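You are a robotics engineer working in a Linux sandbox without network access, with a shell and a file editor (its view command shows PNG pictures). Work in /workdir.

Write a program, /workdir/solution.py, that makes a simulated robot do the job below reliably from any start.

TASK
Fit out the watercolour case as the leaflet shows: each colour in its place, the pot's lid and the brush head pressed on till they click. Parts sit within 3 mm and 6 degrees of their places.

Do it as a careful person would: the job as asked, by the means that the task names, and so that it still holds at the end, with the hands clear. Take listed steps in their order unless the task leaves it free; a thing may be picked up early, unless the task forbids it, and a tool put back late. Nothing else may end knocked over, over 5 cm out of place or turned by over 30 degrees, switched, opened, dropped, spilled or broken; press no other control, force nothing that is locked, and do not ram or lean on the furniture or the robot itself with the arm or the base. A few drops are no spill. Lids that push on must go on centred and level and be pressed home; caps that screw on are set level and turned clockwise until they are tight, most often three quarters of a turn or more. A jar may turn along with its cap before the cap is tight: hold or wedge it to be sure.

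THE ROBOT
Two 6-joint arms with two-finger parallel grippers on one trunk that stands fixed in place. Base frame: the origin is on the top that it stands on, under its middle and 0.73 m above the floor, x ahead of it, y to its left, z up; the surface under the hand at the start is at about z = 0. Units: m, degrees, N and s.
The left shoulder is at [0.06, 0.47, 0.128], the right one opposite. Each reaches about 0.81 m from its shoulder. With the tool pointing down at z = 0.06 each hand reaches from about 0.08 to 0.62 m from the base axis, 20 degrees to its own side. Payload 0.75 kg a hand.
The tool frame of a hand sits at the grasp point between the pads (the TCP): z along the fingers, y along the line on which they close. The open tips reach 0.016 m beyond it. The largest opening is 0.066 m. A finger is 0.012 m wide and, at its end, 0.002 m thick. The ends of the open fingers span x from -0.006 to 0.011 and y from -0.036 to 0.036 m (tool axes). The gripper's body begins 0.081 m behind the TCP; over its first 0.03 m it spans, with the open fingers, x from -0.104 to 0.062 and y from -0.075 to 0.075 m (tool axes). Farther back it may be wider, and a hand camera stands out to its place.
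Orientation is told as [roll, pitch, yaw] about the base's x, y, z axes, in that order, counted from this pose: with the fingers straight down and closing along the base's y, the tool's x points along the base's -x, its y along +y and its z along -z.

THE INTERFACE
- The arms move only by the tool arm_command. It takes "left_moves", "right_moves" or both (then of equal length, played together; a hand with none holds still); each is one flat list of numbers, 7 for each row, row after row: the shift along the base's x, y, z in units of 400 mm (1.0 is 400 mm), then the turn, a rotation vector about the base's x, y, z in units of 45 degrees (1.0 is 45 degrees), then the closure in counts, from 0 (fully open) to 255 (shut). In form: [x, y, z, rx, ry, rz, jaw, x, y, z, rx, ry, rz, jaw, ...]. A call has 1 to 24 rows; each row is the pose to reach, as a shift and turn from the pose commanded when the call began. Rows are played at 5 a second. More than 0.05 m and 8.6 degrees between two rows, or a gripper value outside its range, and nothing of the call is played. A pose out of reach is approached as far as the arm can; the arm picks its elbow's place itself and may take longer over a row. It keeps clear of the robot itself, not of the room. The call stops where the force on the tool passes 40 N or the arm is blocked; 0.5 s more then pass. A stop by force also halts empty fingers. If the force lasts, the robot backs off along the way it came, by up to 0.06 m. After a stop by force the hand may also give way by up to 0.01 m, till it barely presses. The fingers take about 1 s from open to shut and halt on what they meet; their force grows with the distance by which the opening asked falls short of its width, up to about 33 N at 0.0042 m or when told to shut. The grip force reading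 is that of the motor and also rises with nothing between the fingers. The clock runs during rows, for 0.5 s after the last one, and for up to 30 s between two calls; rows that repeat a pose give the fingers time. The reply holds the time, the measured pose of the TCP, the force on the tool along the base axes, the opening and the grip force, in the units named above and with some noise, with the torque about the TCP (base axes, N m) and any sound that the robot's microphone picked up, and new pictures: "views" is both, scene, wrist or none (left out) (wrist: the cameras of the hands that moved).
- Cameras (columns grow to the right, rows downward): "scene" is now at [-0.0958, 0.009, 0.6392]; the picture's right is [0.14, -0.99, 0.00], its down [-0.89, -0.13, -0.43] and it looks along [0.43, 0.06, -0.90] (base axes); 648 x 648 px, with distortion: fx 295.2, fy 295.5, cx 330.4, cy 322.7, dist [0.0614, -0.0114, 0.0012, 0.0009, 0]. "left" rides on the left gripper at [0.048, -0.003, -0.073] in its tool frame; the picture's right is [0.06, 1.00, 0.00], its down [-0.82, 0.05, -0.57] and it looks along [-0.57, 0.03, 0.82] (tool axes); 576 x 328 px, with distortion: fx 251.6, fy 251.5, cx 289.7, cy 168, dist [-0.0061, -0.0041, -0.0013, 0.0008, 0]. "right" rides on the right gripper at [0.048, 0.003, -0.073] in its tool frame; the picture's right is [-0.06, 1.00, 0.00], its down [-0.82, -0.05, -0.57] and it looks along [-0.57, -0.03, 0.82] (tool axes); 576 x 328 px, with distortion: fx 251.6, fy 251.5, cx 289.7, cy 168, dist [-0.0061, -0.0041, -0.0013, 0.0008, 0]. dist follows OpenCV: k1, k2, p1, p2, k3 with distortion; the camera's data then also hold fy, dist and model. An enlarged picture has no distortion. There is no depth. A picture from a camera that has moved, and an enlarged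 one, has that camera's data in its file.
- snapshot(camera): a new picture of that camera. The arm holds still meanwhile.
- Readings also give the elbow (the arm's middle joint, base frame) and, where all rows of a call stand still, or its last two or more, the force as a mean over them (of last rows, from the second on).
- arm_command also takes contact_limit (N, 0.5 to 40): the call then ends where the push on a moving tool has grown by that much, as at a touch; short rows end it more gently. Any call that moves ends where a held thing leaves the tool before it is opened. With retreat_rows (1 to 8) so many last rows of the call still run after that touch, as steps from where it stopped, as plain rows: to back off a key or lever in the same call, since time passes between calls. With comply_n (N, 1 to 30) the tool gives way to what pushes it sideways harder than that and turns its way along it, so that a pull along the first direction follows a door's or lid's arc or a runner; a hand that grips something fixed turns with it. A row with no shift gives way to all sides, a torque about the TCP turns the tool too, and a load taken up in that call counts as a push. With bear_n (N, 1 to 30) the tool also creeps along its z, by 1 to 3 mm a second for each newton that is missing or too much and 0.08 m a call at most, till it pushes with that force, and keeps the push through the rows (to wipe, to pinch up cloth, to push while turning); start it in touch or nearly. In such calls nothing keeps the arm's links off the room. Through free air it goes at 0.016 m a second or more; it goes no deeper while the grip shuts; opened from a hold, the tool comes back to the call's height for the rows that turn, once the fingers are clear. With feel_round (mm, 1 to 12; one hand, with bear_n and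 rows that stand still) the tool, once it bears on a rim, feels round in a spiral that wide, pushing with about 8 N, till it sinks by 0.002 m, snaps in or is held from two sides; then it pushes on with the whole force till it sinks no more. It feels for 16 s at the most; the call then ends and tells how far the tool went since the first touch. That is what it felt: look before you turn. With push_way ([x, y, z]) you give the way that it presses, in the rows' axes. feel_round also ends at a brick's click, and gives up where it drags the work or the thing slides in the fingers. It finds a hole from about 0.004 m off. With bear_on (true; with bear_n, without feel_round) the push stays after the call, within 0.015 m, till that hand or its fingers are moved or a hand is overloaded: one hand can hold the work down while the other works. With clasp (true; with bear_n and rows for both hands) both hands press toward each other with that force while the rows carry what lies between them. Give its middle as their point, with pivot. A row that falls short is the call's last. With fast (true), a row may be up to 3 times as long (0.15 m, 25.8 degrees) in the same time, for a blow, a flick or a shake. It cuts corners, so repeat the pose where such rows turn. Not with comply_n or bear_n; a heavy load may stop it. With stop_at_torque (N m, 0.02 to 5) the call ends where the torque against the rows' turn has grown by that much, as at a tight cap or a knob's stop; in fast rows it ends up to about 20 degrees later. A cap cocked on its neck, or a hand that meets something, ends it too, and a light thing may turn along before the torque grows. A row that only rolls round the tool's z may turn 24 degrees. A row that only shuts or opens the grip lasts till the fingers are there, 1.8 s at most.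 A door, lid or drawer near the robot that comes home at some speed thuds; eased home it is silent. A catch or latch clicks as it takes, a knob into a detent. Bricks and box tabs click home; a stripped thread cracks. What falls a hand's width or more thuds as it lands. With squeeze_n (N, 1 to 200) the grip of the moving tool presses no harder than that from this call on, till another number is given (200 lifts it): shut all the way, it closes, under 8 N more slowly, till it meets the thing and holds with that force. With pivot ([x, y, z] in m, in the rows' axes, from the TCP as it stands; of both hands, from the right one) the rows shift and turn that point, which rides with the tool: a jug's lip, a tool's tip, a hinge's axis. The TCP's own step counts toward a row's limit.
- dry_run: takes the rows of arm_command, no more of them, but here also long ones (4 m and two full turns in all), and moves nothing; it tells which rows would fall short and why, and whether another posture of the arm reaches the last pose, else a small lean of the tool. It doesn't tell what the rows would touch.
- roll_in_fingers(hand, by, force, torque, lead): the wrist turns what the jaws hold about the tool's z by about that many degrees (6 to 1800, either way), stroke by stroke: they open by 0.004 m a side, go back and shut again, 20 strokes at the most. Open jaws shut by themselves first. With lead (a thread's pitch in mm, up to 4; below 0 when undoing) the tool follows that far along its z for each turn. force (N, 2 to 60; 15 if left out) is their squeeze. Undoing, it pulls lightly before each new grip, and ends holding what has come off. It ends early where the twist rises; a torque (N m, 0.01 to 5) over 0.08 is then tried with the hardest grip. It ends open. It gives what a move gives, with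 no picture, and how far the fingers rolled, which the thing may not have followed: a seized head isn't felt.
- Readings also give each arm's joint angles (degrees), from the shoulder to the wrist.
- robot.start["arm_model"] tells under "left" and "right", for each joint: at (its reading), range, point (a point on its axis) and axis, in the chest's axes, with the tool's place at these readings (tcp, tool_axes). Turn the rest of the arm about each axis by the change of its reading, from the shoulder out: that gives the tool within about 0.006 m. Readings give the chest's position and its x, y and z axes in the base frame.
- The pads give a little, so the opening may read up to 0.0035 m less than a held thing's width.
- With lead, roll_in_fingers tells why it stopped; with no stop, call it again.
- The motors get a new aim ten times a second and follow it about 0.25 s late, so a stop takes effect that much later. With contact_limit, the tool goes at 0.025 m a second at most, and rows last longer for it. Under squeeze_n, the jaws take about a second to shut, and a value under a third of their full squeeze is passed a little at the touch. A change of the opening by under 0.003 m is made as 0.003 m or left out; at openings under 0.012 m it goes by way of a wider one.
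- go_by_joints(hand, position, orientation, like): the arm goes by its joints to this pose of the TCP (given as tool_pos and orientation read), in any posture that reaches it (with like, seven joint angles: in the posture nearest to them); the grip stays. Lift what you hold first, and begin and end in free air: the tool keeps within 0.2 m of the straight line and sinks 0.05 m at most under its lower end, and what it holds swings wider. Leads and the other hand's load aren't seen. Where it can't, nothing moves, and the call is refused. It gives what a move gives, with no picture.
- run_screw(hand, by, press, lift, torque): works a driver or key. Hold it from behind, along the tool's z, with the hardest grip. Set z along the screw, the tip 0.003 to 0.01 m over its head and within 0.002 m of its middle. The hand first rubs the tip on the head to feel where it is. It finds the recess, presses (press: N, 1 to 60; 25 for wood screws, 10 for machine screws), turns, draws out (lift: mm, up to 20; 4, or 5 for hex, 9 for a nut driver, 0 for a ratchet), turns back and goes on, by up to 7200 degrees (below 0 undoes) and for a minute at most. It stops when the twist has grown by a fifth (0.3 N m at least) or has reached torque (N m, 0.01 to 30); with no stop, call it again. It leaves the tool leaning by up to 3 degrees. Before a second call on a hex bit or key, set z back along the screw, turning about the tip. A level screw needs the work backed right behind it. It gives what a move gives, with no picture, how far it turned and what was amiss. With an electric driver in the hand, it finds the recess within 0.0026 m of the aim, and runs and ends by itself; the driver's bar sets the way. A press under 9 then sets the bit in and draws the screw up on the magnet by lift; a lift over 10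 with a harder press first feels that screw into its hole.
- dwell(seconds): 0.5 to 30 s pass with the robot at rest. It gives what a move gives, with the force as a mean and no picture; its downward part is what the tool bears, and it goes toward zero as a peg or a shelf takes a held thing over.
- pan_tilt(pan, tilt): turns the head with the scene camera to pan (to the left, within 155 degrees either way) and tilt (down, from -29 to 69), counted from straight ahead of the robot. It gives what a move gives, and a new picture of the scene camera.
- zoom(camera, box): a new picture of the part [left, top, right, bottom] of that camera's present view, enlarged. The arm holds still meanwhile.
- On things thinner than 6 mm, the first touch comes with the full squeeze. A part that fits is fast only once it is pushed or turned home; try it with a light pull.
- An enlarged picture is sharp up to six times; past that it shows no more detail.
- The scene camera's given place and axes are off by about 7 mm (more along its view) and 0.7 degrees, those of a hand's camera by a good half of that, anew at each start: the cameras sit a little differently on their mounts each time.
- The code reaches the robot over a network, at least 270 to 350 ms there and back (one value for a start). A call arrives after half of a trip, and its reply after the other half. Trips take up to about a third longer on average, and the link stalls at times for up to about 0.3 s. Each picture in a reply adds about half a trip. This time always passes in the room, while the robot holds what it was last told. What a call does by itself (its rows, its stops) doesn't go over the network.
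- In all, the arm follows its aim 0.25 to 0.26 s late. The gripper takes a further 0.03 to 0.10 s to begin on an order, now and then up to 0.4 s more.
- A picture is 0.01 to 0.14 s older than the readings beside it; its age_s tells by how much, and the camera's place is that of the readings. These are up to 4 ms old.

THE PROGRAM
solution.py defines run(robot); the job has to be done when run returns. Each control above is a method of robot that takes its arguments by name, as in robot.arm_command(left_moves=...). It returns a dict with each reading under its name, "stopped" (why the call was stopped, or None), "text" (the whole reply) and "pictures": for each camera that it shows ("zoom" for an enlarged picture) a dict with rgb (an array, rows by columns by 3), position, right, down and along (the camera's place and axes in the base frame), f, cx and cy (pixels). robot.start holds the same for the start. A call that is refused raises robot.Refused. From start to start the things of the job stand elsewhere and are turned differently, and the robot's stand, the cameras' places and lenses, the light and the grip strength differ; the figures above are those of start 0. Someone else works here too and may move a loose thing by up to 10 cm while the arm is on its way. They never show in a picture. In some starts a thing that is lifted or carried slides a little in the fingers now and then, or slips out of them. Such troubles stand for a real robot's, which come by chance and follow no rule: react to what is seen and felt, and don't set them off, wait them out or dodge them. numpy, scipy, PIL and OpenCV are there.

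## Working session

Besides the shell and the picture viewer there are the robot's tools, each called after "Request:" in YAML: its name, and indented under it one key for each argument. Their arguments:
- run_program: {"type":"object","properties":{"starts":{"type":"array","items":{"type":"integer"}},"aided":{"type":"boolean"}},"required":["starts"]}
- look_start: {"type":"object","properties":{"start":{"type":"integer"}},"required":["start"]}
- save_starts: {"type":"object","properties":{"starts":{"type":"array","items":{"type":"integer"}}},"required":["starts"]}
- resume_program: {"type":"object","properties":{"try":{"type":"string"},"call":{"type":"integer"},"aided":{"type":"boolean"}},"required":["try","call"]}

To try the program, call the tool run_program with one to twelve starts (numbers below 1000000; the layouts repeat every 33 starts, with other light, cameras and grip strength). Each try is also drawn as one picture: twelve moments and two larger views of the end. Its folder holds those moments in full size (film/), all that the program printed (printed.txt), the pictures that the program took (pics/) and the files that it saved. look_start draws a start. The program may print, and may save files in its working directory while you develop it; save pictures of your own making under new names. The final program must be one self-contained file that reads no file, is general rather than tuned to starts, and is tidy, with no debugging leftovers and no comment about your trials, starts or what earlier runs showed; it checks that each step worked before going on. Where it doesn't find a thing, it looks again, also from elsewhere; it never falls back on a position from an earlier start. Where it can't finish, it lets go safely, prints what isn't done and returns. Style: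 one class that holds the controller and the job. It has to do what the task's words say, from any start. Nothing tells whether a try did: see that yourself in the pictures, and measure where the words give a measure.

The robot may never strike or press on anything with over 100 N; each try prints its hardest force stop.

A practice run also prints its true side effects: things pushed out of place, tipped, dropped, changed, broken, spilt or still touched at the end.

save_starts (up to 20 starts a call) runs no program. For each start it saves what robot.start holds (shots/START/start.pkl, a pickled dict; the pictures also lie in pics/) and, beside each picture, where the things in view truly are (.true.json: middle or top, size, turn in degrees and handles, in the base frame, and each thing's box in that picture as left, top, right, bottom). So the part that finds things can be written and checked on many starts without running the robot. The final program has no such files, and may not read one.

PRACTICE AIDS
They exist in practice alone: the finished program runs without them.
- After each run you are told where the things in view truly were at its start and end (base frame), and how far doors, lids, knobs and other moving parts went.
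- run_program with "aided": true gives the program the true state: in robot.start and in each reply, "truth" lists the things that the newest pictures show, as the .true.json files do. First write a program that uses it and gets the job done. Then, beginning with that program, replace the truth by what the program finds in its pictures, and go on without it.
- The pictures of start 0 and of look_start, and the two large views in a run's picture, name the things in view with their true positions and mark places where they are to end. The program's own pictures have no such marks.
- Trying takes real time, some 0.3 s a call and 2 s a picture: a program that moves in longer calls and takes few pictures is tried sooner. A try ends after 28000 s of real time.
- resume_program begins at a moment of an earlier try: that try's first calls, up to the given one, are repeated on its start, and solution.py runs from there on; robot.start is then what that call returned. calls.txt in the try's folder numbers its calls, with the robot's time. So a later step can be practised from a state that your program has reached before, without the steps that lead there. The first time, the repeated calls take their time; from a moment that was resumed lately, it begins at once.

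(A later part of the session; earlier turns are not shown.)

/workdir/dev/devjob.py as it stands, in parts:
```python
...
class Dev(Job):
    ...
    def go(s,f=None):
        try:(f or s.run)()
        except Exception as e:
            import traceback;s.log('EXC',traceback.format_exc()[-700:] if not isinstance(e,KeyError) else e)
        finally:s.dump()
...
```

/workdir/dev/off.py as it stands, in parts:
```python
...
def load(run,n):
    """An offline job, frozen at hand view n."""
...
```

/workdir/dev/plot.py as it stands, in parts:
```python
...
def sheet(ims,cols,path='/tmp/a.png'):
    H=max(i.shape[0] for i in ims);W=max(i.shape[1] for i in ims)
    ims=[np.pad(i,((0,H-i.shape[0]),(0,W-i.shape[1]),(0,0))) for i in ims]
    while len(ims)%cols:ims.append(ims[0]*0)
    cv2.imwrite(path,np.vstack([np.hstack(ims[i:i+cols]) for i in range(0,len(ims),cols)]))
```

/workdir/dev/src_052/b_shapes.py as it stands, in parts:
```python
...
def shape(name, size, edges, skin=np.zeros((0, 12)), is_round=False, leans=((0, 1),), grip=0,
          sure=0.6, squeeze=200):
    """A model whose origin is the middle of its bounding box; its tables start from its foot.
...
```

```bash
cd /workdir/dev; cat off.py | head -60; cat plot.py | head -40; python3 - <<'P'
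import glob,json,os,numpy as np
r='/workdir/runs/052_start30'
T={int(l.split()[0]):float(l.split()[1]) for l in open(r+'/calls.txt') if l[0].isdigit()}
F=sorted(glob.glob(r+'/pics/*_zoom.json'),key=lambda f:int(os.path.basename(f).split('_')[0]))
p=np.array([0.541,0.203,0.01])
print(json.load(open(F[0])).keys())
for f in F:
    j=json.load(open(f));n=int(os.path.basename(f).split('_')[0])
    d=p-np.array(j['position']);z=d@j['along']
    u=j['f']*(d@j['right'])/z+j['cx'];v=j['f']*(d@j['down'])/z+j['cy']
    W,H=(648,648) if j['position'][2]>0.55 else (576,328)
    import cv2
    im=cv2.imread(f[:-4]+'png');H,W=im.shape[:2]
    if z>0 and 0<u<W and 0<v<H and j['f']/z/1000>1.2:print(n,T.get(n),'scene' if j['position'][2]>0.55 else 'hand',round(u),round(v),(W,H),round(j['f']/z/1000,2))
P
```

```text
import sys,glob,os
os.environ['OMP_NUM_THREADS']=os.environ['OPENBLAS_NUM_THREADS']='1'
sys.path.insert(0,'/workdir');sys.path.insert(0,'/workdir/dev')
from devjob import *
from plot import sheet
def rundir(run):return sorted(glob.glob('/workdir/runs/'+run+'*'))[0]
def load(run,n):
    """An offline job, frozen at hand view n."""
    p=pickle.load(open(f'{rundir(run)}/dbg/{n:03d}.pkl','rb'))
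    J=Job.__new__(Job);J.things=[SimpleNamespace(shape=MODELS[m],pose=q) for m,q in p['things']]
    J.board,J.case=J.things[:2];J.places=places_in(J.case);J.casts=p['casts'];J.grasps={m.name:grasps(m) for m in PARTS} if 0 else None
    for pl in J.places:
        if 'placed' in p:
            k=p['placed'].get(pl.name) or p['placed'].get(pl.name[:-4])
            if k:pl.thing=J.things[k[0]]
        elif pl.base.thing:
            pl.thing=next((t for t in J.things if t.shape is pl.shape and np.linalg.norm((t.pose-J.seat(pl))[:3,3])<1.5),None)
    v=make_view(dict(rgb=p['rgb'],f=p['f'],cx=p['centre'][0],cy=p['centre'][1]),p['pose'])
    v.free=np.unpackbits(p['free'])[:v.free.size].reshape(v.free.shape).copy()
    v.shade=.45;J.doubts=[];J.earlier=[];J.missed=[];J.leaflet=fake_leaflet(J);J.p=p;J.view=v;J.look_at=lambda *a,**k:J.balance(v,p['camera']);J.tool=lambda arm,q=None:arm.drift@inverse(p.get('drift',np.eye(4)))@p['tool']
    J.arm=SimpleNamespace(name=p['camera'],opening=p['opening'],grasp=p['grasp'],drift=p.get('drift',np.eye(4)),held=None)
    if p['held']:
        c=[t for t in J.things if t.shape.name==p['held'] and all(t is not pl.thing for pl in J.places)]
        J.arm.held=min(c,key=lambda t:np.linalg.norm((t.pose-p['tool'])[:3,3]))
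    return J
def nearest(J,name=None):
    T=J.p['tool'];c=[t for t in J.things[2:] if name in(None,t.shape.name)]
    return min(c,key=lambda t:np.linalg.norm((inverse(T)@t.pose)[:3,3]*[1,1,.1]))
def numbers(run,kind):return sorted(int(os.path.basename(f)[:-len(kind)-5]) for f in glob.glob(f'{rundir(run)}/dbg/*_{kind}.png'))
import json
def scene_job(run,state=None):
    r=rundir(run);L=pickle.load(open(r+'/log.pkl','rb'))
    f=sorted(glob.glob(r+'/dbg/state*.pk'),key=lambda s:int(s.split('state')[-1][:-3]))
    f=f[0] if state is None else [x for x in f if int(x.split('state')[-1][:-3])<=state][-1]
    J=Job.__new__(Job);vars(J).update(Un(open(f,'rb')).load());J.r=r;J.earlier=getattr(J,"earlier",[]);J.in_vain=getattr(J,"in_vain",[]);J.missed=getattr(J,"missed",[]);J.leaflet=getattr(J,"leaflet",None) or fake_leaflet(J);return J
def scene_pic(J,n):
    f=f'{J.r}/pics/{n:03d}_zoom.json';j=json.load(open(f));im=cv2.imread(f[:-4]+'png')[...,::-1]
    return J.balance(make_view(dict(rgb=im,f=j['f'],cx=j['cx'],cy=j['cy']),J.scene_pose),'scene') if im.shape[0]==648 else None
import numpy as np,cv2
COL=[(200,0,0),(0,150,0),(0,0,220),(200,120,0),(150,0,150),(0,150,150),(0,0,0)]
def plot(series,title='',size=(420,300),lines=True,lim=None):
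    W,H=size;im=np.full((H,W,3),255,np.uint8)
    xs=np.concatenate([np.asarray(s[0],float) for s in series]);ys=np.concatenate([np.asarray(s[1],float) for s in series])
    x0,x1,y0,y1=lim or (xs.min(),xs.max()+1e-9,ys.min(),ys.max()+1e-9)
    f=lambda x,y:(int(35+(x-x0)/(x1-x0)*(W-45)),int(H-20-(y-y0)/(y1-y0)*(H-40)))
    for t in np.linspace(y0,y1,5):
        cv2.line(im,f(x0,t),f(x1,t),(220,220,220));cv2.putText(im,f'{t:.3g}',(0,f(x0,t)[1]),0,.35,(0,0,0))
    for t in np.linspace(x0,x1,5):
        cv2.line(im,f(t,y0),f(t,y1),(220,220,220));cv2.putText(im,f'{t:.3g}',(f(t,y0)[0]-10,H-5),0,.35,(0,0,0))
    for i,(x,y) in enumerate(series):
        P=[f(a,b) for a,b in zip(x,y)]
        for p in P:cv2.circle(im,p,2,COL[i%7][::-1],-1)
        if lines:cv2.polylines(im,[np.array(P)],False,COL[i%7][::-1])
    cv2.putText(im,title,(40,12),0,.45,(0,0,0));return im
def sheet(ims,cols,path='/tmp/a.png'):
    H=max(i.shape[0] for i in ims);W=max(i.shape[1] for i in ims)
    ims=[np.pad(i,((0,H-i.shape[0]),(0,W-i.shape[1]),(0,0))) for i in ims]
    while len(ims)%cols:ims.append(ims[0]*0)
    cv2.imwrite(path,np.vstack([np.hstack(ims[i:i+cols]) for i in range(0,len(ims),cols)]))
dict_keys(['position', 'right', 'down', 'along', 'f', 'cx', 'cy', 'age_s'])
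6 7.9 scene 386 68 (648, 648) 1.69
10 13.1 hand 352 292 (576, 326) 1.59
26 57.1 hand 96 216 (576, 326) 1.51
29 63.8 hand 428 219 (576, 326) 1.3
59 144.7 scene 382 80 (648, 648) 1.58
65 153.5 scene 290 227 (648, 648) 1.61
77 189.4 scene 147 455 (648, 648) 1.74
78 194.1 scene 373 473 (648, 648) 1.74
79 194.5 scene 595 497 (648, 648) 1.76
106 251.9 hand 263 148 (576, 326) 2.05
110 256.7 hand 271 156 (576, 326) 2.77
129 298.7 hand 87 68 (576, 326) 1.73
130 300.3 hand 87 68 (576, 326) 1.73
132 304.0 hand 66 71 (576, 326) 1.89
133 308.9 hand 65 71 (576, 326) 1.89
142 327.2 hand 73 53 (576, 326) 1.7
143 329.2 hand 33 61 (576, 326) 1.98
208 425.2 hand 565 179 (576, 326) 1.79
266 531.9 hand 517 266 (576, 326) 2.06
269 535.6 hand 496 253 (576, 326) 1.87
281 569.0 hand 517 288 (576, 326) 2.18
295 600.0 hand 553 227 (576, 326) 2.28
298 605.1 hand 519 215 (576, 326) 2.04
308 624.5 hand 543 239 (576, 326) 2.32
356 728.6 hand 576 289 (576, 326) 1.46
378 809.9 hand 461 49 (576, 326) 1.92
384 818.4 hand 398 199 (576, 326) 1.62
400 847.9 hand 256 185 (576, 326) 1.53
510 1049.4 hand 560 177 (576, 326) 2.31
524 1077.4 hand 559 187 (576, 326) 2.44
686 1396.6 hand 268 193 (576, 326) 5.13
691 1402.3 scene 382 80 (648, 648) 1.58
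697 1419.6 scene 292 226 (648, 648) 1.62
709 1434.4 scene 153 455 (648, 648) 1.74
710 1456.3 scene 373 473 (648, 648) 1.74
711 1456.8 scene 595 497 (648, 648) 1.76
722 1467.0 hand 283 128 (576, 326) 1.94
752 1532.2 hand 269 184 (576, 326) 4.78
758 1539.6 scene 382 80 (648, 648) 1.58
764 1555.7 scene 292 226 (648, 648) 1.62
775 1582.6 scene 153 455 (648, 648) 1.74
776 1582.9 scene 373 473 (648, 648) 1.74
777 1585.8 scene 595 497 (648, 648) 1.76
786 1604.5 hand 283 138 (576, 326) 1.87
789 1609.7 hand 270 184 (576, 326) 4.77
795 1619.2 scene 382 80 (648, 648) 1.58
801 1631.5 scene 292 226 (648, 648) 1.62
812 1651.2 scene 153 455 (648, 648) 1.74
813 1654.0 scene 373 473 (648, 648) 1.74
814 1656.7 scene 595 497 (648, 648) 1.76
826 1680.7 hand 272 150 (576, 326) 2.26
872 1785.5 hand 483 302 (576, 326) 1.26
887 1812.1 hand 400 61 (576, 326) 1.91
890 1818.3 hand 354 223 (576, 326) 1.61
905 1844.0 hand 217 209 (576, 326) 1.49
963 1969.9 scene 382 80 (648, 648) 1.58
969 1983.0 scene 292 226 (648, 648) 1.62
980 2001.4 scene 153 455 (648, 648) 1.74
981 2003.3 scene 373 473 (648, 648) 1.74
982 2003.6 scene 595 497 (648, 648) 1.76
993 2028.2 hand 264 151 (576, 326) 2.03
996 2034.3 hand 445 231 (576, 326) 2.0
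1042 2138.3 hand 540 273 (576, 326) 1.29
1061 2172.3 hand 400 247 (576, 326) 1.32
1064 2178.5 hand 422 227 (576, 326) 1.6
1079 2213.3 hand 296 75 (576, 326) 2.16
1091 2230.4 hand 36 64 (576, 326) 1.75
1095 2236.5 hand 220 312 (576, 326) 1.36
1133 2307.4 scene 382 80 (648, 648) 1.58
1139 2324.7 scene 292 226 (648, 648) 1.62
1150 2347.0 scene 153 455 (648, 648) 1.74
1151 2351.9 scene 373 473 (648, 648) 1.74
1152 2352.3 scene 595 497 (648, 648) 1.76
1161 2368.1 hand 272 177 (576, 326) 2.13
1164 2373.0 hand 266 136 (576, 326) 2.53
1178 2395.6 scene 382 80 (648, 648) 1.58
1184 2407.5 scene 292 226 (648, 648) 1.62
1195 2422.4 scene 153 455 (648, 648) 1.74
1196 2424.2 scene 373 473 (648, 648) 1.74
1197 2424.6 scene 595 497 (648, 648) 1.76
1201 2433.6 hand 276 140 (576, 326) 1.91
1205 2441.6 hand 264 133 (576, 326) 2.53
1399 2795.0 scene 382 80 (648, 648) 1.58
1400 2795.3 scene 541 213 (648, 648) 1.75
1401 2795.9 scene 493 207 (648, 648) 1.75
1402 2798.2 scene 445 201 (648, 648) 1.75
1403 2799.7 scene 392 195 (648, 648) 1.74
1404 2800.0 scene 344 189 (648, 648) 1.74
1405 2800.7 scene 296 189 (648, 648) 1.74
1406 2802.8 scene 575 124 (648, 648) 1.74
1407 2805.1 scene 522 118 (648, 648) 1.74
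1408 2809.9 scene 474 112 (648, 648) 1.74
1409 2811.7 scene 421 106 (648, 648) 1.74
1410 2813.1 scene 320 94 (648, 648) 1.74
1411 2814.6 scene 575 17 (648, 648) 1.74
1413 2818.1 scene 171 189 (648, 648) 1.74
1414 2818.5 scene 206 100 (648, 648) 1.74
1417 2824.6 hand 260 193 (576, 326) 5.07
1421 2827.1 hand 276 170 (576, 326) 4.69
1441 None hand 444 311 (576, 326) 2.63
1487 None scene 382 80 (648, 648) 1.58
1488 None scene 541 213 (648, 648) 1.75
1489 None scene 493 207 (648, 648) 1.75
1490 None scene 445 201 (648, 648) 1.75
1491 None scene 392 195 (648, 648) 1.74
1492 None scene 344 189 (648, 648) 1.74
1493 None scene 296 189 (648, 648) 1.74
1494 None scene 569 124 (648, 648) 1.74
1495 None scene 522 118 (648, 648) 1.74
1496 None scene 469 112 (648, 648) 1.74
1497 None scene 421 106 (648, 648) 1.74
1498 None scene 367 100 (648, 648) 1.74
1499 None scene 314 94 (648, 648) 1.74
1500 None scene 575 17 (648, 648) 1.74
1502 None scene 171 189 (648, 648) 1.74
1503 None scene 206 100 (648, 648) 1.74
```

```bash
cd /workdir/dev; python3 - <<'P'
import glob,json,os,numpy as np,cv2
from plot import sheet
r='/workdir/runs/052_start30'
p=np.array([0.541,0.203,0.01]);ims=[]
for n in (65,78,106,110,686,722,752,786,789,826,890,993,1161,1164,1201,1205,1417,1421):
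    f=f'{r}/pics/{n:03d}_zoom.json';j=json.load(open(f));im=cv2.imread(f[:-4]+'png')
    d=p-np.array(j['position']);z=d@j['along'];u=j['f']*(d@j['right'])/z+j['cx'];v=j['f']*(d@j['down'])/z+j['cy']
    s=j['f']/z/1000;k=300/(110*s)
    o=cv2.warpAffine(im,np.array([[k,0,150-k*u],[0,k,150-k*v]]),(300,300),flags=cv2.INTER_CUBIC)
    cv2.putText(o,str(n),(5,15),0,.5,(0,0,255));ims.append(o)
sheet(ims,6)
P
```

```text
(no output)
```

View /tmp/a.png

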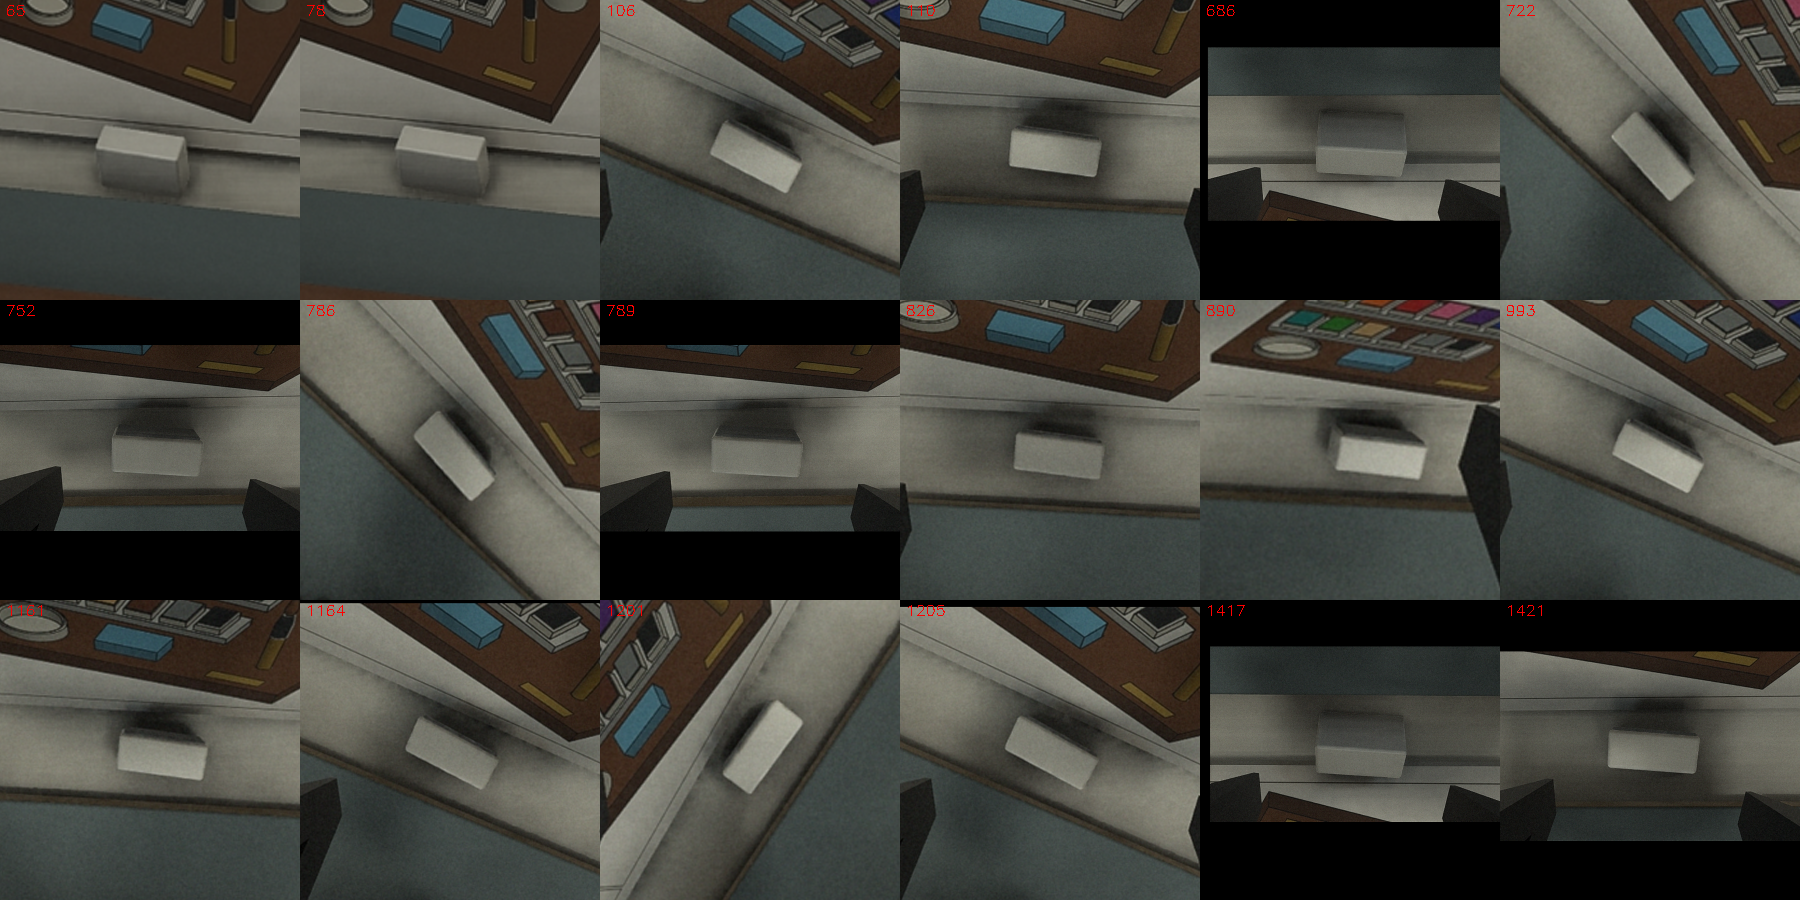

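```bash
cd /workdir/dev; cat devjob.py; cat sol_dev.py; cat ../src/c_vision.py
```

```text
import pickle,copy,time,os
from main import *
import main
np.set_printoptions(precision=2,suppress=True,linewidth=200)
def short(p):return gap(p,np.eye(4))/np.repeat([1,DEG],3)
def dg(a,b):return gap(a,b)/np.repeat([1,DEG],3)
MODELS={m.name:m for m in(*PARTS,CASE,BOARD,LEAFLET)}
def fake_leaflet(J):return SimpleNamespace(shape=LEAFLET,pose=J.case.pose@shift((195,12,-26))@turn(Y,-60*DEG)@shift(LEAFLET.half*[1,0,-1]))
def draw(v,things,others=(),sc=1):
    im=cv2.resize(np.ascontiguousarray(np.clip(v.rgb,0,255).astype(np.uint8)[...,::-1]),None,fx=sc,fy=sc,interpolation=cv2.INTER_CUBIC)
    for t in things:
        e=visible_edges(v,t,others);off,st=seek_edges(v,e,2);tol=0.6+0.12*pixels_per_mm(v,t.pose[:3,3])
        for p,w,o,s in zip(e.pixels,e.weights,off,st):
            f=np.exp(-.5*(o/tol)**2)*np.sqrt(s*s/(s*s+9))
            cv2.circle(im,tuple(int(x) for x in np.round(((p+.5)*sc-.5)*16)),int(8+16*w),(0,int(255*f),int(255*(1-f))),-1,cv2.LINE_AA,4)
    return im
def spied_sits(f,view,thing,place):
    got={};fb,nt=main.fit_best,main.nearest_twin
    def spy(v,item,*a,**k):fb(v,item,*a,**k);got['pose']=item.pose
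    def spy2(m,p,like):
        if 'pose' in got:got['pose']=p
        return nt(m,p,like)
    main.fit_best,main.nearest_twin=spy,spy2
    try:return f(view,thing,place),got['pose']
    finally:main.fit_best,main.nearest_twin=fb,nt
class Counter:
    def __init__(s,robot,n=0):s.r=robot;s.n=n;s.start=robot.start;s.Refused=robot.Refused;s.keys=set(robot.start);s.hook=None
    def __getattr__(s,name):
        f=getattr(s.r,name)
        def call(**k):
            s.n+=1;r=f(**k)
            if s.hook:s.hook(name,r)
            return r
        return call
class Pk(pickle.Pickler):
    def persistent_id(s,o):
        if isinstance(o,SimpleNamespace):
            if hasattr(o,'hull'):return o.name
            if hasattr(o,'smooth'):return 'view'
class Un(pickle.Unpickler):
    def persistent_load(s,i):return MODELS.get(i)
class Dev(Job):
    def save(s):
        Pk(open(f'dbg/state{s.robot.n}.pk','wb')).dump({k:v for k,v in vars(s).items() if k not in('robot','out','pics','reply','grasps','truth','troubles') and not callable(v)});s.log('state',s.robot.n)
    @classmethod
    def resume(cls,robot,run,n):
        import glob
        s=cls.__new__(cls);vars(s).update(Un(open(glob.glob(f'/workdir/runs/{run}*/dbg/state{n}.pk')[0],'rb')).load())
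        s.robot=Counter(robot,n);s.robot.hook=s.hook;s.out=open('log.txt','w');s.pics=[];s.t0=time.time();os.makedirs('dbg',exist_ok=True);s.grasps={m.name:grasps(m) for m in PARTS};s.prepare=lambda:None;s.nt=0;s.troubles=(RuntimeError,ValueError,IndexError,cv2.error,robot.Refused);s.clicks=0;s.earlier=getattr(s,"earlier",[]);s.in_vain=getattr(s,"in_vain",[]);s.leaflet=getattr(s,"leaflet",None) or fake_leaflet(s)
        for a in s.arms:a.clicked=False
        for p,f in zip(s.places,places_in(s.case)):vars(p).update({k:v for k,v in vars(f).items() if k not in('thing','base')})
        return s
    def hook(s,name,r):
        if r.get('heard'):s.log('HEARD',r['heard'])
    def go(s,f=None):
        try:(f or s.run)()
        except Exception as e:
            import traceback;s.log('EXC',traceback.format_exc()[-700:] if not isinstance(e,KeyError) else e)
        finally:s.dump()
    def __init__(s,robot):
        s.t0=time.time();s.pics=[];s.tag='';s.out=open('log.txt','w');s.n=0;s.t=0;s.truth=robot.start.get('truth',[]);os.makedirs('dbg',exist_ok=True);robot=Counter(robot);robot.hook=s.hook;super().__init__(robot)
    def log(s,*a):print(s.n,'%.0fs'%s.t,*[('%.2f'%x if isinstance(x,float) else x) for x in a],file=s.out,flush=True)
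    def read(s,arm,reply):
        super().read(arm,reply);s.t=reply.get('t',0);s.reply=reply
        if reply.get('stopped'):s.log('STOPPED',reply['stopped'])
        if 'out of reach' in reply.get('text',''):s.log('SHORT',[l for l in reply['text'].split('\n') if 'out of reach' in l],(arm.q/DEG).round())
    def show(s,label,things,v=None,others=None):
        im=draw(v or s.view,things,s.things if others is None else others);cv2.putText(im,f'{s.n} {label}',(4,14),0,.5,(0,255,255));cv2.imwrite(f'dbg/{s.n:03d}_{label.split()[0]}.png',im)
    def hand_view(s,arm,points):
        v=s.view=super().hand_view(arm,points);s.n+=1
        s.keep(dict(n=s.n,casts=s.casts,drift=arm.drift,placed={p.name:[i for i,t in enumerate(s.things) if t is p.thing] for p in s.places if p.thing},camera=arm.name,rgb=v.rgb.astype(np.uint8),f=v.f,centre=v.centre,pose=v.pose,tag=s.tag,opening=arm.opening,tool=s.tool(arm),q=arm.q,free=np.packbits(v.free),held=arm.held and arm.held.shape.name,grasp=arm.grasp,things=[(t.shape.name,t.pose.copy()) for t in s.things]))
        return v
    def keep(s,d):pickle.dump(d,open(f'dbg/{s.n:03d}.pkl','wb'))
    def survey(s):
        super().survey();s.log('survey',[(t.shape.name,round(float(t.score),2)) for t in s.things if hasattr(t,'score') and t.score<.66],'missing',[m.name for m in PARTS if s.missing(m)])
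    def inspect(s,point,distance,follow_up=True):
        if not s.sweep and not any(s.missing(p.shape) for p in s.places if p.name in s.only):return
        n=len(s.things);super().inspect(point,distance,follow_up);s.log('inspect',point,[(t.shape.name,round(float(t.score),2),t.pose[:3,3],t.pose[2,2].round(2)) for t in s.things[n:]]);s.show('inspect',s.things[n:])
    def plan(s,thing,seat=None,variety=0):
        p=super().plan(thing,seat,variety)
        if getattr(s,'dry',None):s.log('dry',len(s.dry),'ok',sorted(a for a,b in s.dry if b)[::6],'no',sorted(a for a,b in s.dry if not b)[::-6]);s.dry=[]
        if p:s.log('== plan',s.tag,p.arm.name,'final' if p.final else 'stage',float(p.cost),'lean',(angle_between(np.array([(thing.pose@p.grasp)[:3,2],(p.goal@p.grasp)[:3,2]]),-Z)/DEG).round(),thing.pose[:3,3].round(),p.goal[:3,3].round(),*(['SKEW',dg(p.pick,p.grasp).round()] if np.abs(p.pick-p.grasp).max()>.01 else []))
        return p
    only=None;sweep=True
    def advance(s,place):
        if s.only and place.name not in s.only:return
        if place.tries>s.most:raise KeyError('too many tries')
        s.tag=place.name;s.save();return super().advance(place)
    def refind(s,arm,thing):
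        b=thing.pose
        try:return super().refind(arm,thing)
        finally:s.log('refind',float(thing.score),dg(thing.pose,b).round(1),*([list(PAINTS)[thing.paints.min(0).argmin()],thing.paints.min(1)] if thing.shape is PAN else []));s.show('refind %.2f'%thing.score,[thing])
    def take(s,thing,plan):
        try:super().take(thing,plan)
        finally:s.log('took',plan.arm.opening,float(plan.width))
        if thing.shape.name in s.drop:
            s.drop=[d for d in s.drop if d!=thing.shape.name];arm=plan.arm
            r=np.random.default_rng(int(abs(thing.pose[0,3])*1000));way=unit((plan.goal-thing.pose)[:3,3]*[1,1,0])*r.uniform(10,45)+r.uniform(5,25)*Z
            s.reach(arm,shift(way)@s.tool(arm),5,10);s.reach(arm,nudged(s.tool(arm),np.r_[0,0,0,s.tip*DEG*turn(Z,r.uniform(0,6.3))[:3,0]]),5,10)
            s.grip(arm,FULL_OPENING);s.play(arm,np.array([arm.aim]*5));s.rise(arm,60);s.grip(arm,0);raise RuntimeError('DROP emulated')
    tip=0;most=99;drop=();drop_high=0
    def measure_grasp(s,arm,others=()):
        b=inverse(arm.grasp)
        try:return super().measure_grasp(arm,others)
        finally:s.log('  grasp',float(arm.held.match),dg(inverse(arm.grasp),b));s.show('grasp',[arm.held],others=())
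    def register(s,arm,place):
        b=arm.drift;bp=place.base.thing.pose;super().register(arm,place);base=place.base.thing;T=s.tool(arm)
        s.log('  reg',float(s.case.match),float(base.match),dg(T,inverse(arm.drift)@T),*(['base',dg(base.pose,bp)[[0,1,5]]] if base is not s.case else []))
        s.show('register',[s.case]+[base]*(base is not s.case)+[arm.held]*bool(arm.held))
    def lower(s,arm,goal,height):
        s.goal=goal;a=dg(s.tool(arm)@inverse(arm.grasp),goal);r=super().lower(arm,goal,height)
        s.log('  lower',float(height),a[[0,1,2,5]],'->',dg(s.tool(arm)@inverse(arm.grasp),goal),'f',arm.force.round());return r
    def play(s,arm,aims,**k):
        q0,a0=arm.q,arm.aim
        try:return super().play(arm,aims,**k)
        finally:
            if s.pressing:s.log('    p',dg(s.tool(arm)@inverse(arm.grasp),s.goal).round(1),arm.force.round())
            r=s.reply;s.pics.append(dict(arm=arm.name,q0=q0,a0=a0,aim=aims[-1],q=arm.q,bias=arm.bias,anchored=arm.anchored,f=r[arm.name+'_contact_force'],mf=r.get(arm.name+'_mean force'),m=r[arm.name+'_moment'],held=bool(arm.held),k=k,t=s.t,stopped=r['stopped'],rows=len(aims)))
    def move(s,arm,path,pace=40,free=True):
        s.before=s.tool(arm),arm.q;s.moves=getattr(s,'moves',0)+1;super().move(arm,path,pace,free)
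    def plunge(s,arm,goal,place):
        depth=place.depth;s.goal=goal;s.moves=0;super().plunge(arm,goal,place);T,q=s.before;h=(T@inverse(arm.grasp)-goal)[2,3];r=s.has_entered(arm,goal,place);F=shift(-place.shape.half[2]*Z)
        s.cross=s.tool(arm,s.swung(arm,q,depth-h))@inverse(arm.grasp)
        s.log('  plunge',r,s.moves,'h %.1f'%(h-depth),dg(s.cross@F,shift(depth*Z)@goal@F)[[0,1,3,4,5]].round(1),'->',dg(s.tool(arm)@inverse(arm.grasp)@F,goal@F)[:3].round(1),'f',arm.force.round());return r
    def rub(s,arm,goal,radius,centre):
        r=super().rub(arm,goal,radius,centre);s.goal=goal;F=shift(-arm.held.shape.half[2]*Z);s.log('  rub',radius,dg(s.tool(arm)@inverse(arm.grasp)@F,s.goal@F).round(1),'f',arm.force.round());return r
    def push_home(s,arm,goal,place):
        r=super().push_home(arm,goal,place)
        if not r or place.depth>8:s.log('  HOME' if r else '  NOT HOME',dg(s.tool(arm)@inverse(arm.grasp),goal).round(1))
        return r
    def is_allowed(s,arm,tool,ask):
        n=s.robot.n;r=super().is_allowed(arm,tool,ask)
        if s.robot.n>n:s.dry=getattr(s,'dry',[])+[(round(float(room_to_base(arm.links,s.joints(arm,tool)))),r)]
        return r
    def press(s,arm,goal):
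        s.goal=goal;s.pressing=True
        try:r=super().press(arm,goal)
        finally:s.pressing=False
    pressing=False
    def grip(s,arm,opening,**k):
        o=arm.opening;super().grip(arm,opening,**k)
        if opening>o+3 and arm.opening<opening-4:s.log('STUCK',float(o),float(opening),float(arm.opening))
    def note(s,trouble):
        s.log('TROUBLE',trouble);s.nt=getattr(s,'nt',0)+1
        if isinstance(trouble,(ValueError,IndexError,cv2.error)):
            import traceback;s.log(traceback.format_exc()[-600:])
        if s.nt>getattr(s,'limit',6):raise KeyError('too many troubles')
    def sits(s,view,thing,place):
        r,p=spied_sits(super().sits,view,thing,place);got=dict(pose=p)
        t=SimpleNamespace(shape=thing.shape,pose=got['pose']);N=[*PAINTS,'white'];m=paint_misfits(view,t,[o for o in s.things if o is not thing]) if thing.shape is PAN else None
        if m is not None:m=np.r_[m[0],m[1,0]]
        s.log('CHECK' if view.shade else 'REVIEW',place.name,bool(r),float(thing.match),dg(nearest_twin(t.shape,t.pose,s.seat(place)),s.seat(place)).round(1),*([N[np.argsort(m)[0]],N[np.argsort(m)[1]],float(np.sort(m)[1])] if m is not None else []))
        if not view.shade:s.n+=1
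        s.show('check',[t],view,[o for o in s.things if o is not thing]);return r
    def review(s):
        if s.only and any(not p.thing for p in s.places if p.name in s.only):return
        super().review()
        if s.only and all(p.thing for p in s.places if p.name in s.only):raise KeyError('done')
    def scene_view(s,centre,half):
        v=super().scene_view(centre,half);s.sv=getattr(s,'sv',0)+1;return v
    def dump(s):
        s.log('END real %.0f cpu %.0f'%(time.time()-s.t0,time.process_time()),[p.name for p in s.places if not p.thing and (not s.only or p.name in s.only)])
        pickle.dump(dict(start=s.robot.start,pics=s.pics,case=s.case.pose,scene=s.scene_pose,board=s.board.pose,casts=s.casts,arms=[{k:v for k,v in vars(a).items() if k!='held'} for a in s.arms]),open('log.pkl','wb'))
import sys
sys.path.insert(0,'/workdir');sys.path.insert(0,'/workdir/dev')
from devjob import *
def run(robot):
    J=Dev(robot);J.limit=8;J.go()

# ---------------------------------------------------------------- pictures

def camera_pose(picture):
    axes = np.column_stack([picture["right"], picture["down"], picture["along"]])
    return rigid(Rotation.from_matrix(axes).as_matrix(), 1000 * np.array(picture["position"]))


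def make_view(picture, pose):
    rgb = np.asarray(picture["rgb"], np.float32)
    return SimpleNamespace(rgb=rgb, smooth=cv2.GaussianBlur(rgb, (0, 0), 0.7), pose=pose,
                           f=picture["f"], centre=np.array([picture["cx"], picture["cy"]]),
                           free=np.ones(rgb.shape[:2], np.uint8), white=None, shade=0)


def project(view, points):
    local = (points - view.pose[:3, 3]) @ view.pose[:3, :3]
    return view.f * local[..., :2] / np.maximum(local[..., 2:], 1) + view.centre


def sample(image, pixels):
    flat = pixels.reshape(-1, 2).astype(np.float32)
    padded = np.resize(flat, (len(flat) // 256 + 1, 256, 2))
    values = cv2.remap(image, padded, None, cv2.INTER_LINEAR, borderMode=cv2.BORDER_REPLICATE)
    return values.reshape(-1, 3)[:len(flat)].reshape(pixels.shape[:-1] + (3,))


def in_sight(view, pixels):
    height, width = view.free.shape
    column, row = np.moveaxis(np.clip(pixels, 0, [width - 1, height - 1]).astype(int), -1, 0)
    inside = (column > 2) & (row > 2) & (column < width - 3) & (row < height - 3)
    return inside & (view.free[row, column] > 0)


def covered(points, eye, things):
    """Which points lie in or behind any of these things."""
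    hidden = np.zeros(points.shape[:-1], bool)
    for thing in things:
        to_thing, half = inverse(thing.pose), thing.shape.half + [0.4, 0.4, -0.3]
        start = spin(to_thing, points) + to_thing[:3, 3]
        way = spin(to_thing, eye - points) + 1e-9
        ends = (-half - start) / way, (half - start) / way
        enter, leave = np.minimum(*ends).max(-1), np.maximum(*ends).min(-1)
        if thing.shape.is_round:
            nearest = -(start * way)[..., :2].sum(-1) / (way[..., :2] ** 2).sum(-1)
            closest = start + way * np.clip(nearest, np.maximum(enter, 0), leave)[..., None]
            leave = np.where(np.hypot(closest[..., 0], closest[..., 1]) < half[0], leave, -1)
        hidden |= np.maximum(enter, 0) < np.minimum(leave, 1)
    return hidden


def visible_edges(view, thing, others):
    """World points, pixels, picture normals, weights and polarities of the edges in sight."""
    eye = view.pose[:3, 3]
    points, directions, weights = outline(thing.shape.edges, (inverse(thing.pose) @ view.pose)[:3, 3])
    points, directions = carry(thing.pose, points), spin(thing.pose, directions)
    pixels = project(view, points)
    tangents = unit(project(view, points + 0.1 * directions) - pixels)
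    keep = (weights > 0) & in_sight(view, pixels)
    keep[keep] = ~covered(points[keep], eye, [other for other in others if other is not thing])
    normals = tangents[:, ::-1] * [-1, 1]
    return SimpleNamespace(points=points[keep], pixels=pixels[keep], normals=normals[keep],
                           weights=weights[keep], polarity=thing.shape.edges[keep, 16],
                           rows=keep, share=weights[keep].sum() / max(weights.sum(), 1e-9))


def seek_edges(view, edges, reach):
    """Offset along its normal (pixels) and strength of the picture's edge nearest to each point."""
    steps = np.arange(-reach - 2, reach + 3)
    normals = edges.normals[:, None, None]
    patch = (edges.pixels[:, None, None] + normals * steps[:, None, None]
             + normals[..., ::-1] * [1, -1] * np.array([-2, -0.7, 0.7, 2])[:, None])
    profile = sample(view.smooth, patch).mean(2)
    change = (profile[:, 2:] - profile[:, :-2]) / 2
    strength = np.sqrt((change ** 2).mean(2))
    before, here, after = strength[:, :-2], strength[:, 1:-1], strength[:, 2:]
    peak = (here >= before) & (here > after)
    merit = peak * here / (here + 3) * np.exp(-0.5 * (steps[2:-2] / (0.6 * reach)) ** 2)
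    merit *= np.where(change[:, 1:-1].sum(2) * edges.polarity[:, None] < 0, 0.3, 1)
    best = np.arange(len(merit)), merit.argmax(1)
    bend = np.minimum(before[best] - 2 * here[best] + after[best], -1e-6)
    offset = steps[2:-2][best[1]] + np.clip(0.5 * (before[best] - after[best]) / bend, -0.5, 0.5)
    return offset, here[best] * peak[best]


def pixels_per_mm(view, place):
    return view.f / max((place - view.pose[:3, 3]) @ view.pose[:3, 2], 1)


def leeway(lengths, degrees, axes=np.eye(4)):
    """Weights of a pose's prior, from the expected errors along and about the given axes."""
    spread = np.r_[np.broadcast_to(lengths, 3), DEG * np.broadcast_to(degrees, 3)]
    return np.kron(np.eye(2), axes[:3, :3].T) / spread[:, None]


def fit(view, priors, others=(), camera=None, reaches=(4, 3, 2, 2)):
    """Moves things, and the camera if it has a prior, till their edges lie on the picture's.

    priors is a list of (thing, leeway); a thing whose leeway is None stays. Each thing gets
    .match, the share of its visible edges that were found, and .share, the share in sight.
    Returns the summed weight of the edges found.
    """
    things = [thing for thing, _ in priors]
    loose = [(item, prior, item.pose) for item, prior in [*priors, (view, camera)]
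             if prior is not None]
    for reach in reaches:
        slopes, offsets, weights = [], [], []
        for thing in things:
            edges = visible_edges(view, thing, others)
            offset, strength = seek_edges(view, edges, reach)
            local = (edges.points - view.pose[:3, 3]) @ view.pose[:3, :3]
            pull = np.column_stack([edges.normals, -(edges.normals * local[:, :2]).sum(1) / local[:, 2]])
            pull = spin(view.pose, pull * view.f / local[:, 2:])
            slopes.append(np.hstack([
                np.hstack([pull, np.cross(edges.points - item.pose[:3, 3], pull)])
                * ((item is thing) - (item is view)) for item, _, _ in loose]))
            offsets.append(offset)
            weights.append(edges.weights * strength ** 2 / (strength ** 2 + 2))
        slopes, offsets, weights = np.vstack(slopes), np.hstack(offsets), np.hstack(weights)
        held = np.zeros((slopes.shape[1],) * 2)
        for i, (_, prior, _) in enumerate(loose):
            held[6 * i:6 * i + 6, 6 * i:6 * i + 6] = prior.T @ prior
        drift = np.hstack([gap(item.pose, start) for item, _, start in loose])
        step = np.zeros(len(drift))
        for scale in (0.5 * reach, 0.3 * reach, 0.2 * reach, 0.2 * reach):
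            robust = slopes.T * weights / (1 + ((offsets - slopes @ step) / scale) ** 2)
            step = np.linalg.solve(robust @ slopes + held, robust @ offsets - held @ drift)
        for i, (item, _, _) in enumerate(loose):
            item.pose = nudged(item.pose, step[6 * i:6 * i + 6])
    evidence = 0
    for thing in things:
        edges = visible_edges(view, thing, others)
        tolerance = 0.6 + 0.12 * pixels_per_mm(view, thing.pose[:3, 3])
        offset, strength = seek_edges(view, edges, 2)
        found = np.exp(-0.5 * (offset / tolerance) ** 2) * np.sqrt(strength ** 2 / (strength ** 2 + 9))
        dx, dy = (edges.pixels - project(view, thing.pose[:3, 3])).T
        sector = (np.arctan2(dy, dx) * 4 / np.pi + 4).astype(int)
        totals, hits = (np.bincount(sector, edges.weights * part) + 1e-9 for part in (1, found))
        all_round = np.exp(totals @ np.log(0.04 + 0.96 * hits / totals) / (totals.sum() + 1e-9))
        thing.match = all_round * totals.sum() / (totals.sum() + 0.06 * thing.shape.edges[:, 15].sum())
        thing.share = edges.share
        evidence += hits.sum()
    return evidence


def fit_best(view, item, starts, priors, others=(), camera=None):
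    """Fits with an item (a thing or the view) at each of several starts, and keeps the best."""
    items = [view] + [thing for thing, _ in priors]
    prior = next(prior for other, prior in [*priors, (view, camera)] if other is item)
    expected, poses, results = item.pose, [other.pose for other in items], []
    for start in starts:
        for other, pose in zip(items, poses):
            other.pose = start if other is item else pose
        evidence = fit(view, priors, others, camera, (5, 4, 3, 2, 2))
        surprise = np.log1p(np.sum((prior @ gap(item.pose, expected)) ** 2) / 4)
        results.append((evidence - 3 * surprise, [dict(vars(other)) for other in items]))
    for other, state in zip(items, max(results, key=lambda result: result[0])[1]):
        vars(other).update(state)


def colour_fit(view, model, poses, others=()):
    """How well (0 to 1) the picture has the model's colours at each pose."""
    eye, skin = view.pose[:3, 3], model.skin
    if not len(skin):
        return np.ones(len(poses))
    spots = skin[:, None, :3] + grid(*[np.linspace(-1, 1, 4)] * 2) @ skin[:, 3:9].reshape(-1, 2, 3)
    points = carry(poses, spots.reshape(-1, 3)).reshape(-1, *spots.shape)
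    normals = spin(poses, np.cross(skin[:, 3:6], skin[:, 6:9]))
    pixels = project(view, points)
    facing = (unit(eye - points) * unit(normals)[:, :, None]).sum(-1)
    weights = ((facing - 0.2).clip(0) * np.linalg.norm(normals, axis=-1, keepdims=True)
               * in_sight(view, pixels) * ~covered(points, eye, others))
    painted = skin[:, 9:] == ANY_PAINT
    paints = np.array(list(PAINTS.values()))[:len(PAINTS) if painted.any() else 1]
    colours = np.where(painted, paints[:, None], skin[:, 9:])[:, None, :, None]
    seen = sample(view.smooth, pixels) / view.white
    level = (seen * unit(colours)).sum(-1)
    hue_error = np.sqrt(((seen ** 2).sum(-1) - level ** 2).clip(0)) / (0.05 + 0.06 * level)
    upness, full = unit(normals)[..., 2:].clip(0), np.linalg.norm(colours, axis=-1)
    mean = (level * weights).sum(-1, keepdims=True) / (weights.sum(-1, keepdims=True) + 1e-9)
    mean = np.clip(mean, (0.25 + 0.45 * upness ** 2) * (1 - view.shade) * full, 1.4 * full)
    evenness = np.maximum(upness, painted[:, :1]) * (1 - 2 * view.shade)
    level_error = (level - mean) / (0.04 + mean * (0.3 - 0.22 * evenness))
    agreement = 1 / (1 + (hue_error ** 2 + level_error ** 2) ** 2 / 4)
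    shares = weights / (weights.sum((1, 2), keepdims=True) + 1e-3)
    telling = (5 * shares[:, painted[:, 0]].sum((1, 2)) + ~painted.any() + view.shade).clip(0, 1)
    return (0.78 + 0.22 * telling) * (agreement * shares).sum((2, 3)).max(0)


def paint_misfits(view, pan, others):
    """How much worse than the best each paint fits a pan: on its top (row 0) or its underside (row 1)."""
    eye, place = view.pose[:3, 3], pan.pose[:3, 3]
    facing = unit(eye - place) @ pan.pose[:3, 2]
    side = 1 if facing > 0 else -1
    points = carry(pan.pose, grid(np.linspace(-6, 6, 5), np.linspace(-11, 11, 7), [7 * side]))
    pixels, upness = project(view, points), max(side * pan.pose[2, 2], 0)
    shown = in_sight(view, pixels) & ~covered(points, eye, [o for o in others if o is not pan])
    if shown.sum() < 6 or abs(facing) < max(0.25, 0.5 / pixels_per_mm(view, place)):
        return np.zeros((2, len(PAINTS)))
    tint = np.median(sample(view.smooth, pixels[shown]), 0) / view.white + 1e-3
    sheens = np.array([0, 0.02 + 0.15 * view.shade])[:, None, None]
    paints = (0.55 + 0.5 * upness) * np.array([*PAINTS.values(), (1, 1, 1)]) + sheens
    hue_error = (tint / tint.sum() - paints / paints.sum(2, keepdims=True)) / 0.03
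    level_error = np.log(tint.sum() / paints.sum(2)) / (0.5 - 0.25 * upness + 0.3 * view.shade)
    *painted, bare = np.log1p((hue_error ** 2).sum(2) + level_error ** 2).min(0)
    return np.array([painted, [bare] * len(painted)])[::side] - min(*painted, bare)


def turn_over(pan):
    """Takes the other broad face of a pan for its top."""
    pan.pose, pan.paints = pan.pose @ turn(X, np.pi), pan.paints[::-1]


def edge_maps(view, plane, cells, cell):
    """Edge strength (0 to 1) in eight directions on a square grid of a plane, 2 * cells + 1 wide."""
    fine = max(1, round(cell * pixels_per_mm(view, plane[:3, 3]) / 1.2))
    pitch, width = cell / fine, 2 * cells * fine + 1
    on_plane = np.array([[pitch, 0, -cells * cell], [0, pitch, -cells * cell], [0, 0, 0], [0, 0, 1]])
    lens = np.array([[view.f, 0, view.centre[0]], [0, view.f, view.centre[1]], [0, 0, 1]])
    warp = lens @ (inverse(view.pose) @ plane @ on_plane)[:3]
    image, free = (cv2.warpPerspective(source, warp, (width, width),
                                       flags=cv2.INTER_LINEAR | cv2.WARP_INVERSE_MAP)
                   for source in (view.smooth, view.free))
    free = cv2.erode(free, np.ones((5, 5), np.uint8))
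    dx, dy = cv2.Sobel(image, -1, 1, 0, scale=1 / 8), cv2.Sobel(image, -1, 0, 1, scale=1 / 8)
    mean = np.full((1, 3), 1 / 3, np.float32)
    xx, xy, yy = (cv2.blur(cv2.transform(a, mean), (3, 3)) for a in (dx * dx, dx * dy, dy * dy))
    maps = []
    for angle in np.arange(8) * np.pi / 8:
        cos, sin = float(np.cos(angle)), float(np.sin(angle))
        along = np.maximum(xx * cos ** 2 + 2 * xy * cos * sin + yy * sin ** 2, 0)
        clear = np.maximum(np.sqrt(np.maximum(xx + yy - along, 0)) - 1.3 * np.sqrt(along), 0)
        strength = np.where(free > 0, clear / (clear + 1.5), np.float32(0.2))
        maps.append(cv2.GaussianBlur(strength, (0, 0), 0.45 * fine)[::fine, ::fine])
    return np.array(maps)


def search(view, edges, poses, plane, extent, cell, count=48):
    """Slides each pose within a plane, by up to extent either way, and scores its edges.

    Returns the best score at each shift, the number of the pose that has it, and the shifts.
    """
    points, directions, weights = outline(edges, (inverse(poses) @ view.pose)[:, :3, 3])
    points, directions = carry(poses, points), spin(poses, directions)
    total = np.cumsum(weights + 1e-9, axis=1)
    marks = (np.arange(count) + 0.5) / count * total[:, -1:]
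    chosen = np.arange(len(poses))[:, None], (total[:, None] < marks[..., None]).sum(2)
    source = (inverse(plane) @ view.pose)[:3, 3]
    spots = []
    for p in points[chosen], points[chosen] + 0.1 * directions[chosen]:
        ray = carry(inverse(plane), p) - source
        spots.append((source - ray * source[2] / ray[..., 2:])[..., :2] / cell)
    tangent = spots[1] - spots[0]
    sector = np.round(np.arctan2(tangent[..., 1], tangent[..., 0]) * 8 / np.pi).astype(int) % 8
    spot, slide = np.clip(np.round(spots[0]), -250, 250).astype(int), int(np.ceil(extent / cell))
    margin = np.abs(spot).max()
    maps = (1000 * edge_maps(view, plane, slide + margin, cell)).astype(np.uint16)
    span = 2 * slide + 1
    windows = sliding_window_view(maps, (span, span), axis=(1, 2))
    scores = np.array([windows[k, s[:, 1] + margin, s[:, 0] + margin].sum(0, dtype=np.uint16)
                       for k, s in zip(sector, spot)])
    steps = cell * np.arange(-slide, slide + 1)
    shifts = steps[None, :, None] * plane[:3, 0] + steps[:, None, None] * plane[:3, 1]
    evidence = total[:, -1] / (total[:, -1] + 0.06 * edges[:, 15].sum())
    return scores * (evidence / (900 * count)).astype(np.float32)[:, None, None], shifts


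def matches(view, thing, extent, turns=((0, 0, 0),), depths=(0,), others=(), count=1):
    """The best poses of a thing when moved across and along the line of sight, and by turns (degrees)."""
    edges = visible_edges(view, thing, others)
    if len(edges.points) < 8:
        return thing.pose[None]
    middle = edges.points.mean(0)
    ray = unit(middle - view.pose[:3, 3])
    across = unit(np.cross(view.pose[:3, 1], ray))
    plane = rigid(np.column_stack([across, np.cross(ray, across), ray]), middle)
    poses = all_pairs(shift(middle + np.outer(depths, ray)), turn(turns, DEG) @ shift(-middle) @ thing.pose)
    cell = max(1.2 / pixels_per_mm(view, middle), extent / 30)
    scores, shifts = search(view, thing.shape.edges[edges.rows], poses, plane, extent, cell, 64)
    best = scores.max(0)
    peaks = np.argwhere(best == cv2.dilate(best, np.ones((5, 5))))
    peaks = peaks[np.argsort(-best[tuple(peaks.T)])[:count]]
    return np.array([shift(shifts[i, j]) @ poses[scores[:, i, j].argmax()] for i, j in peaks])


def best_of(things):
    return max(things, key=lambda thing: thing.score)


def is_likely(thing):
    return thing.score > thing.shape.sure - 0.16
```

```bash
cd /workdir; cat > solution.py <<'P'
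import sys
sys.path.insert(0,'/workdir');sys.path.insert(0,'/workdir/dev')
from devjob import *
def run(robot):
    J=Dev(robot);J.limit=3;J.only={'far carrier','near carrier','grey pan'};J.go()
P
```

```text
(no output)
```

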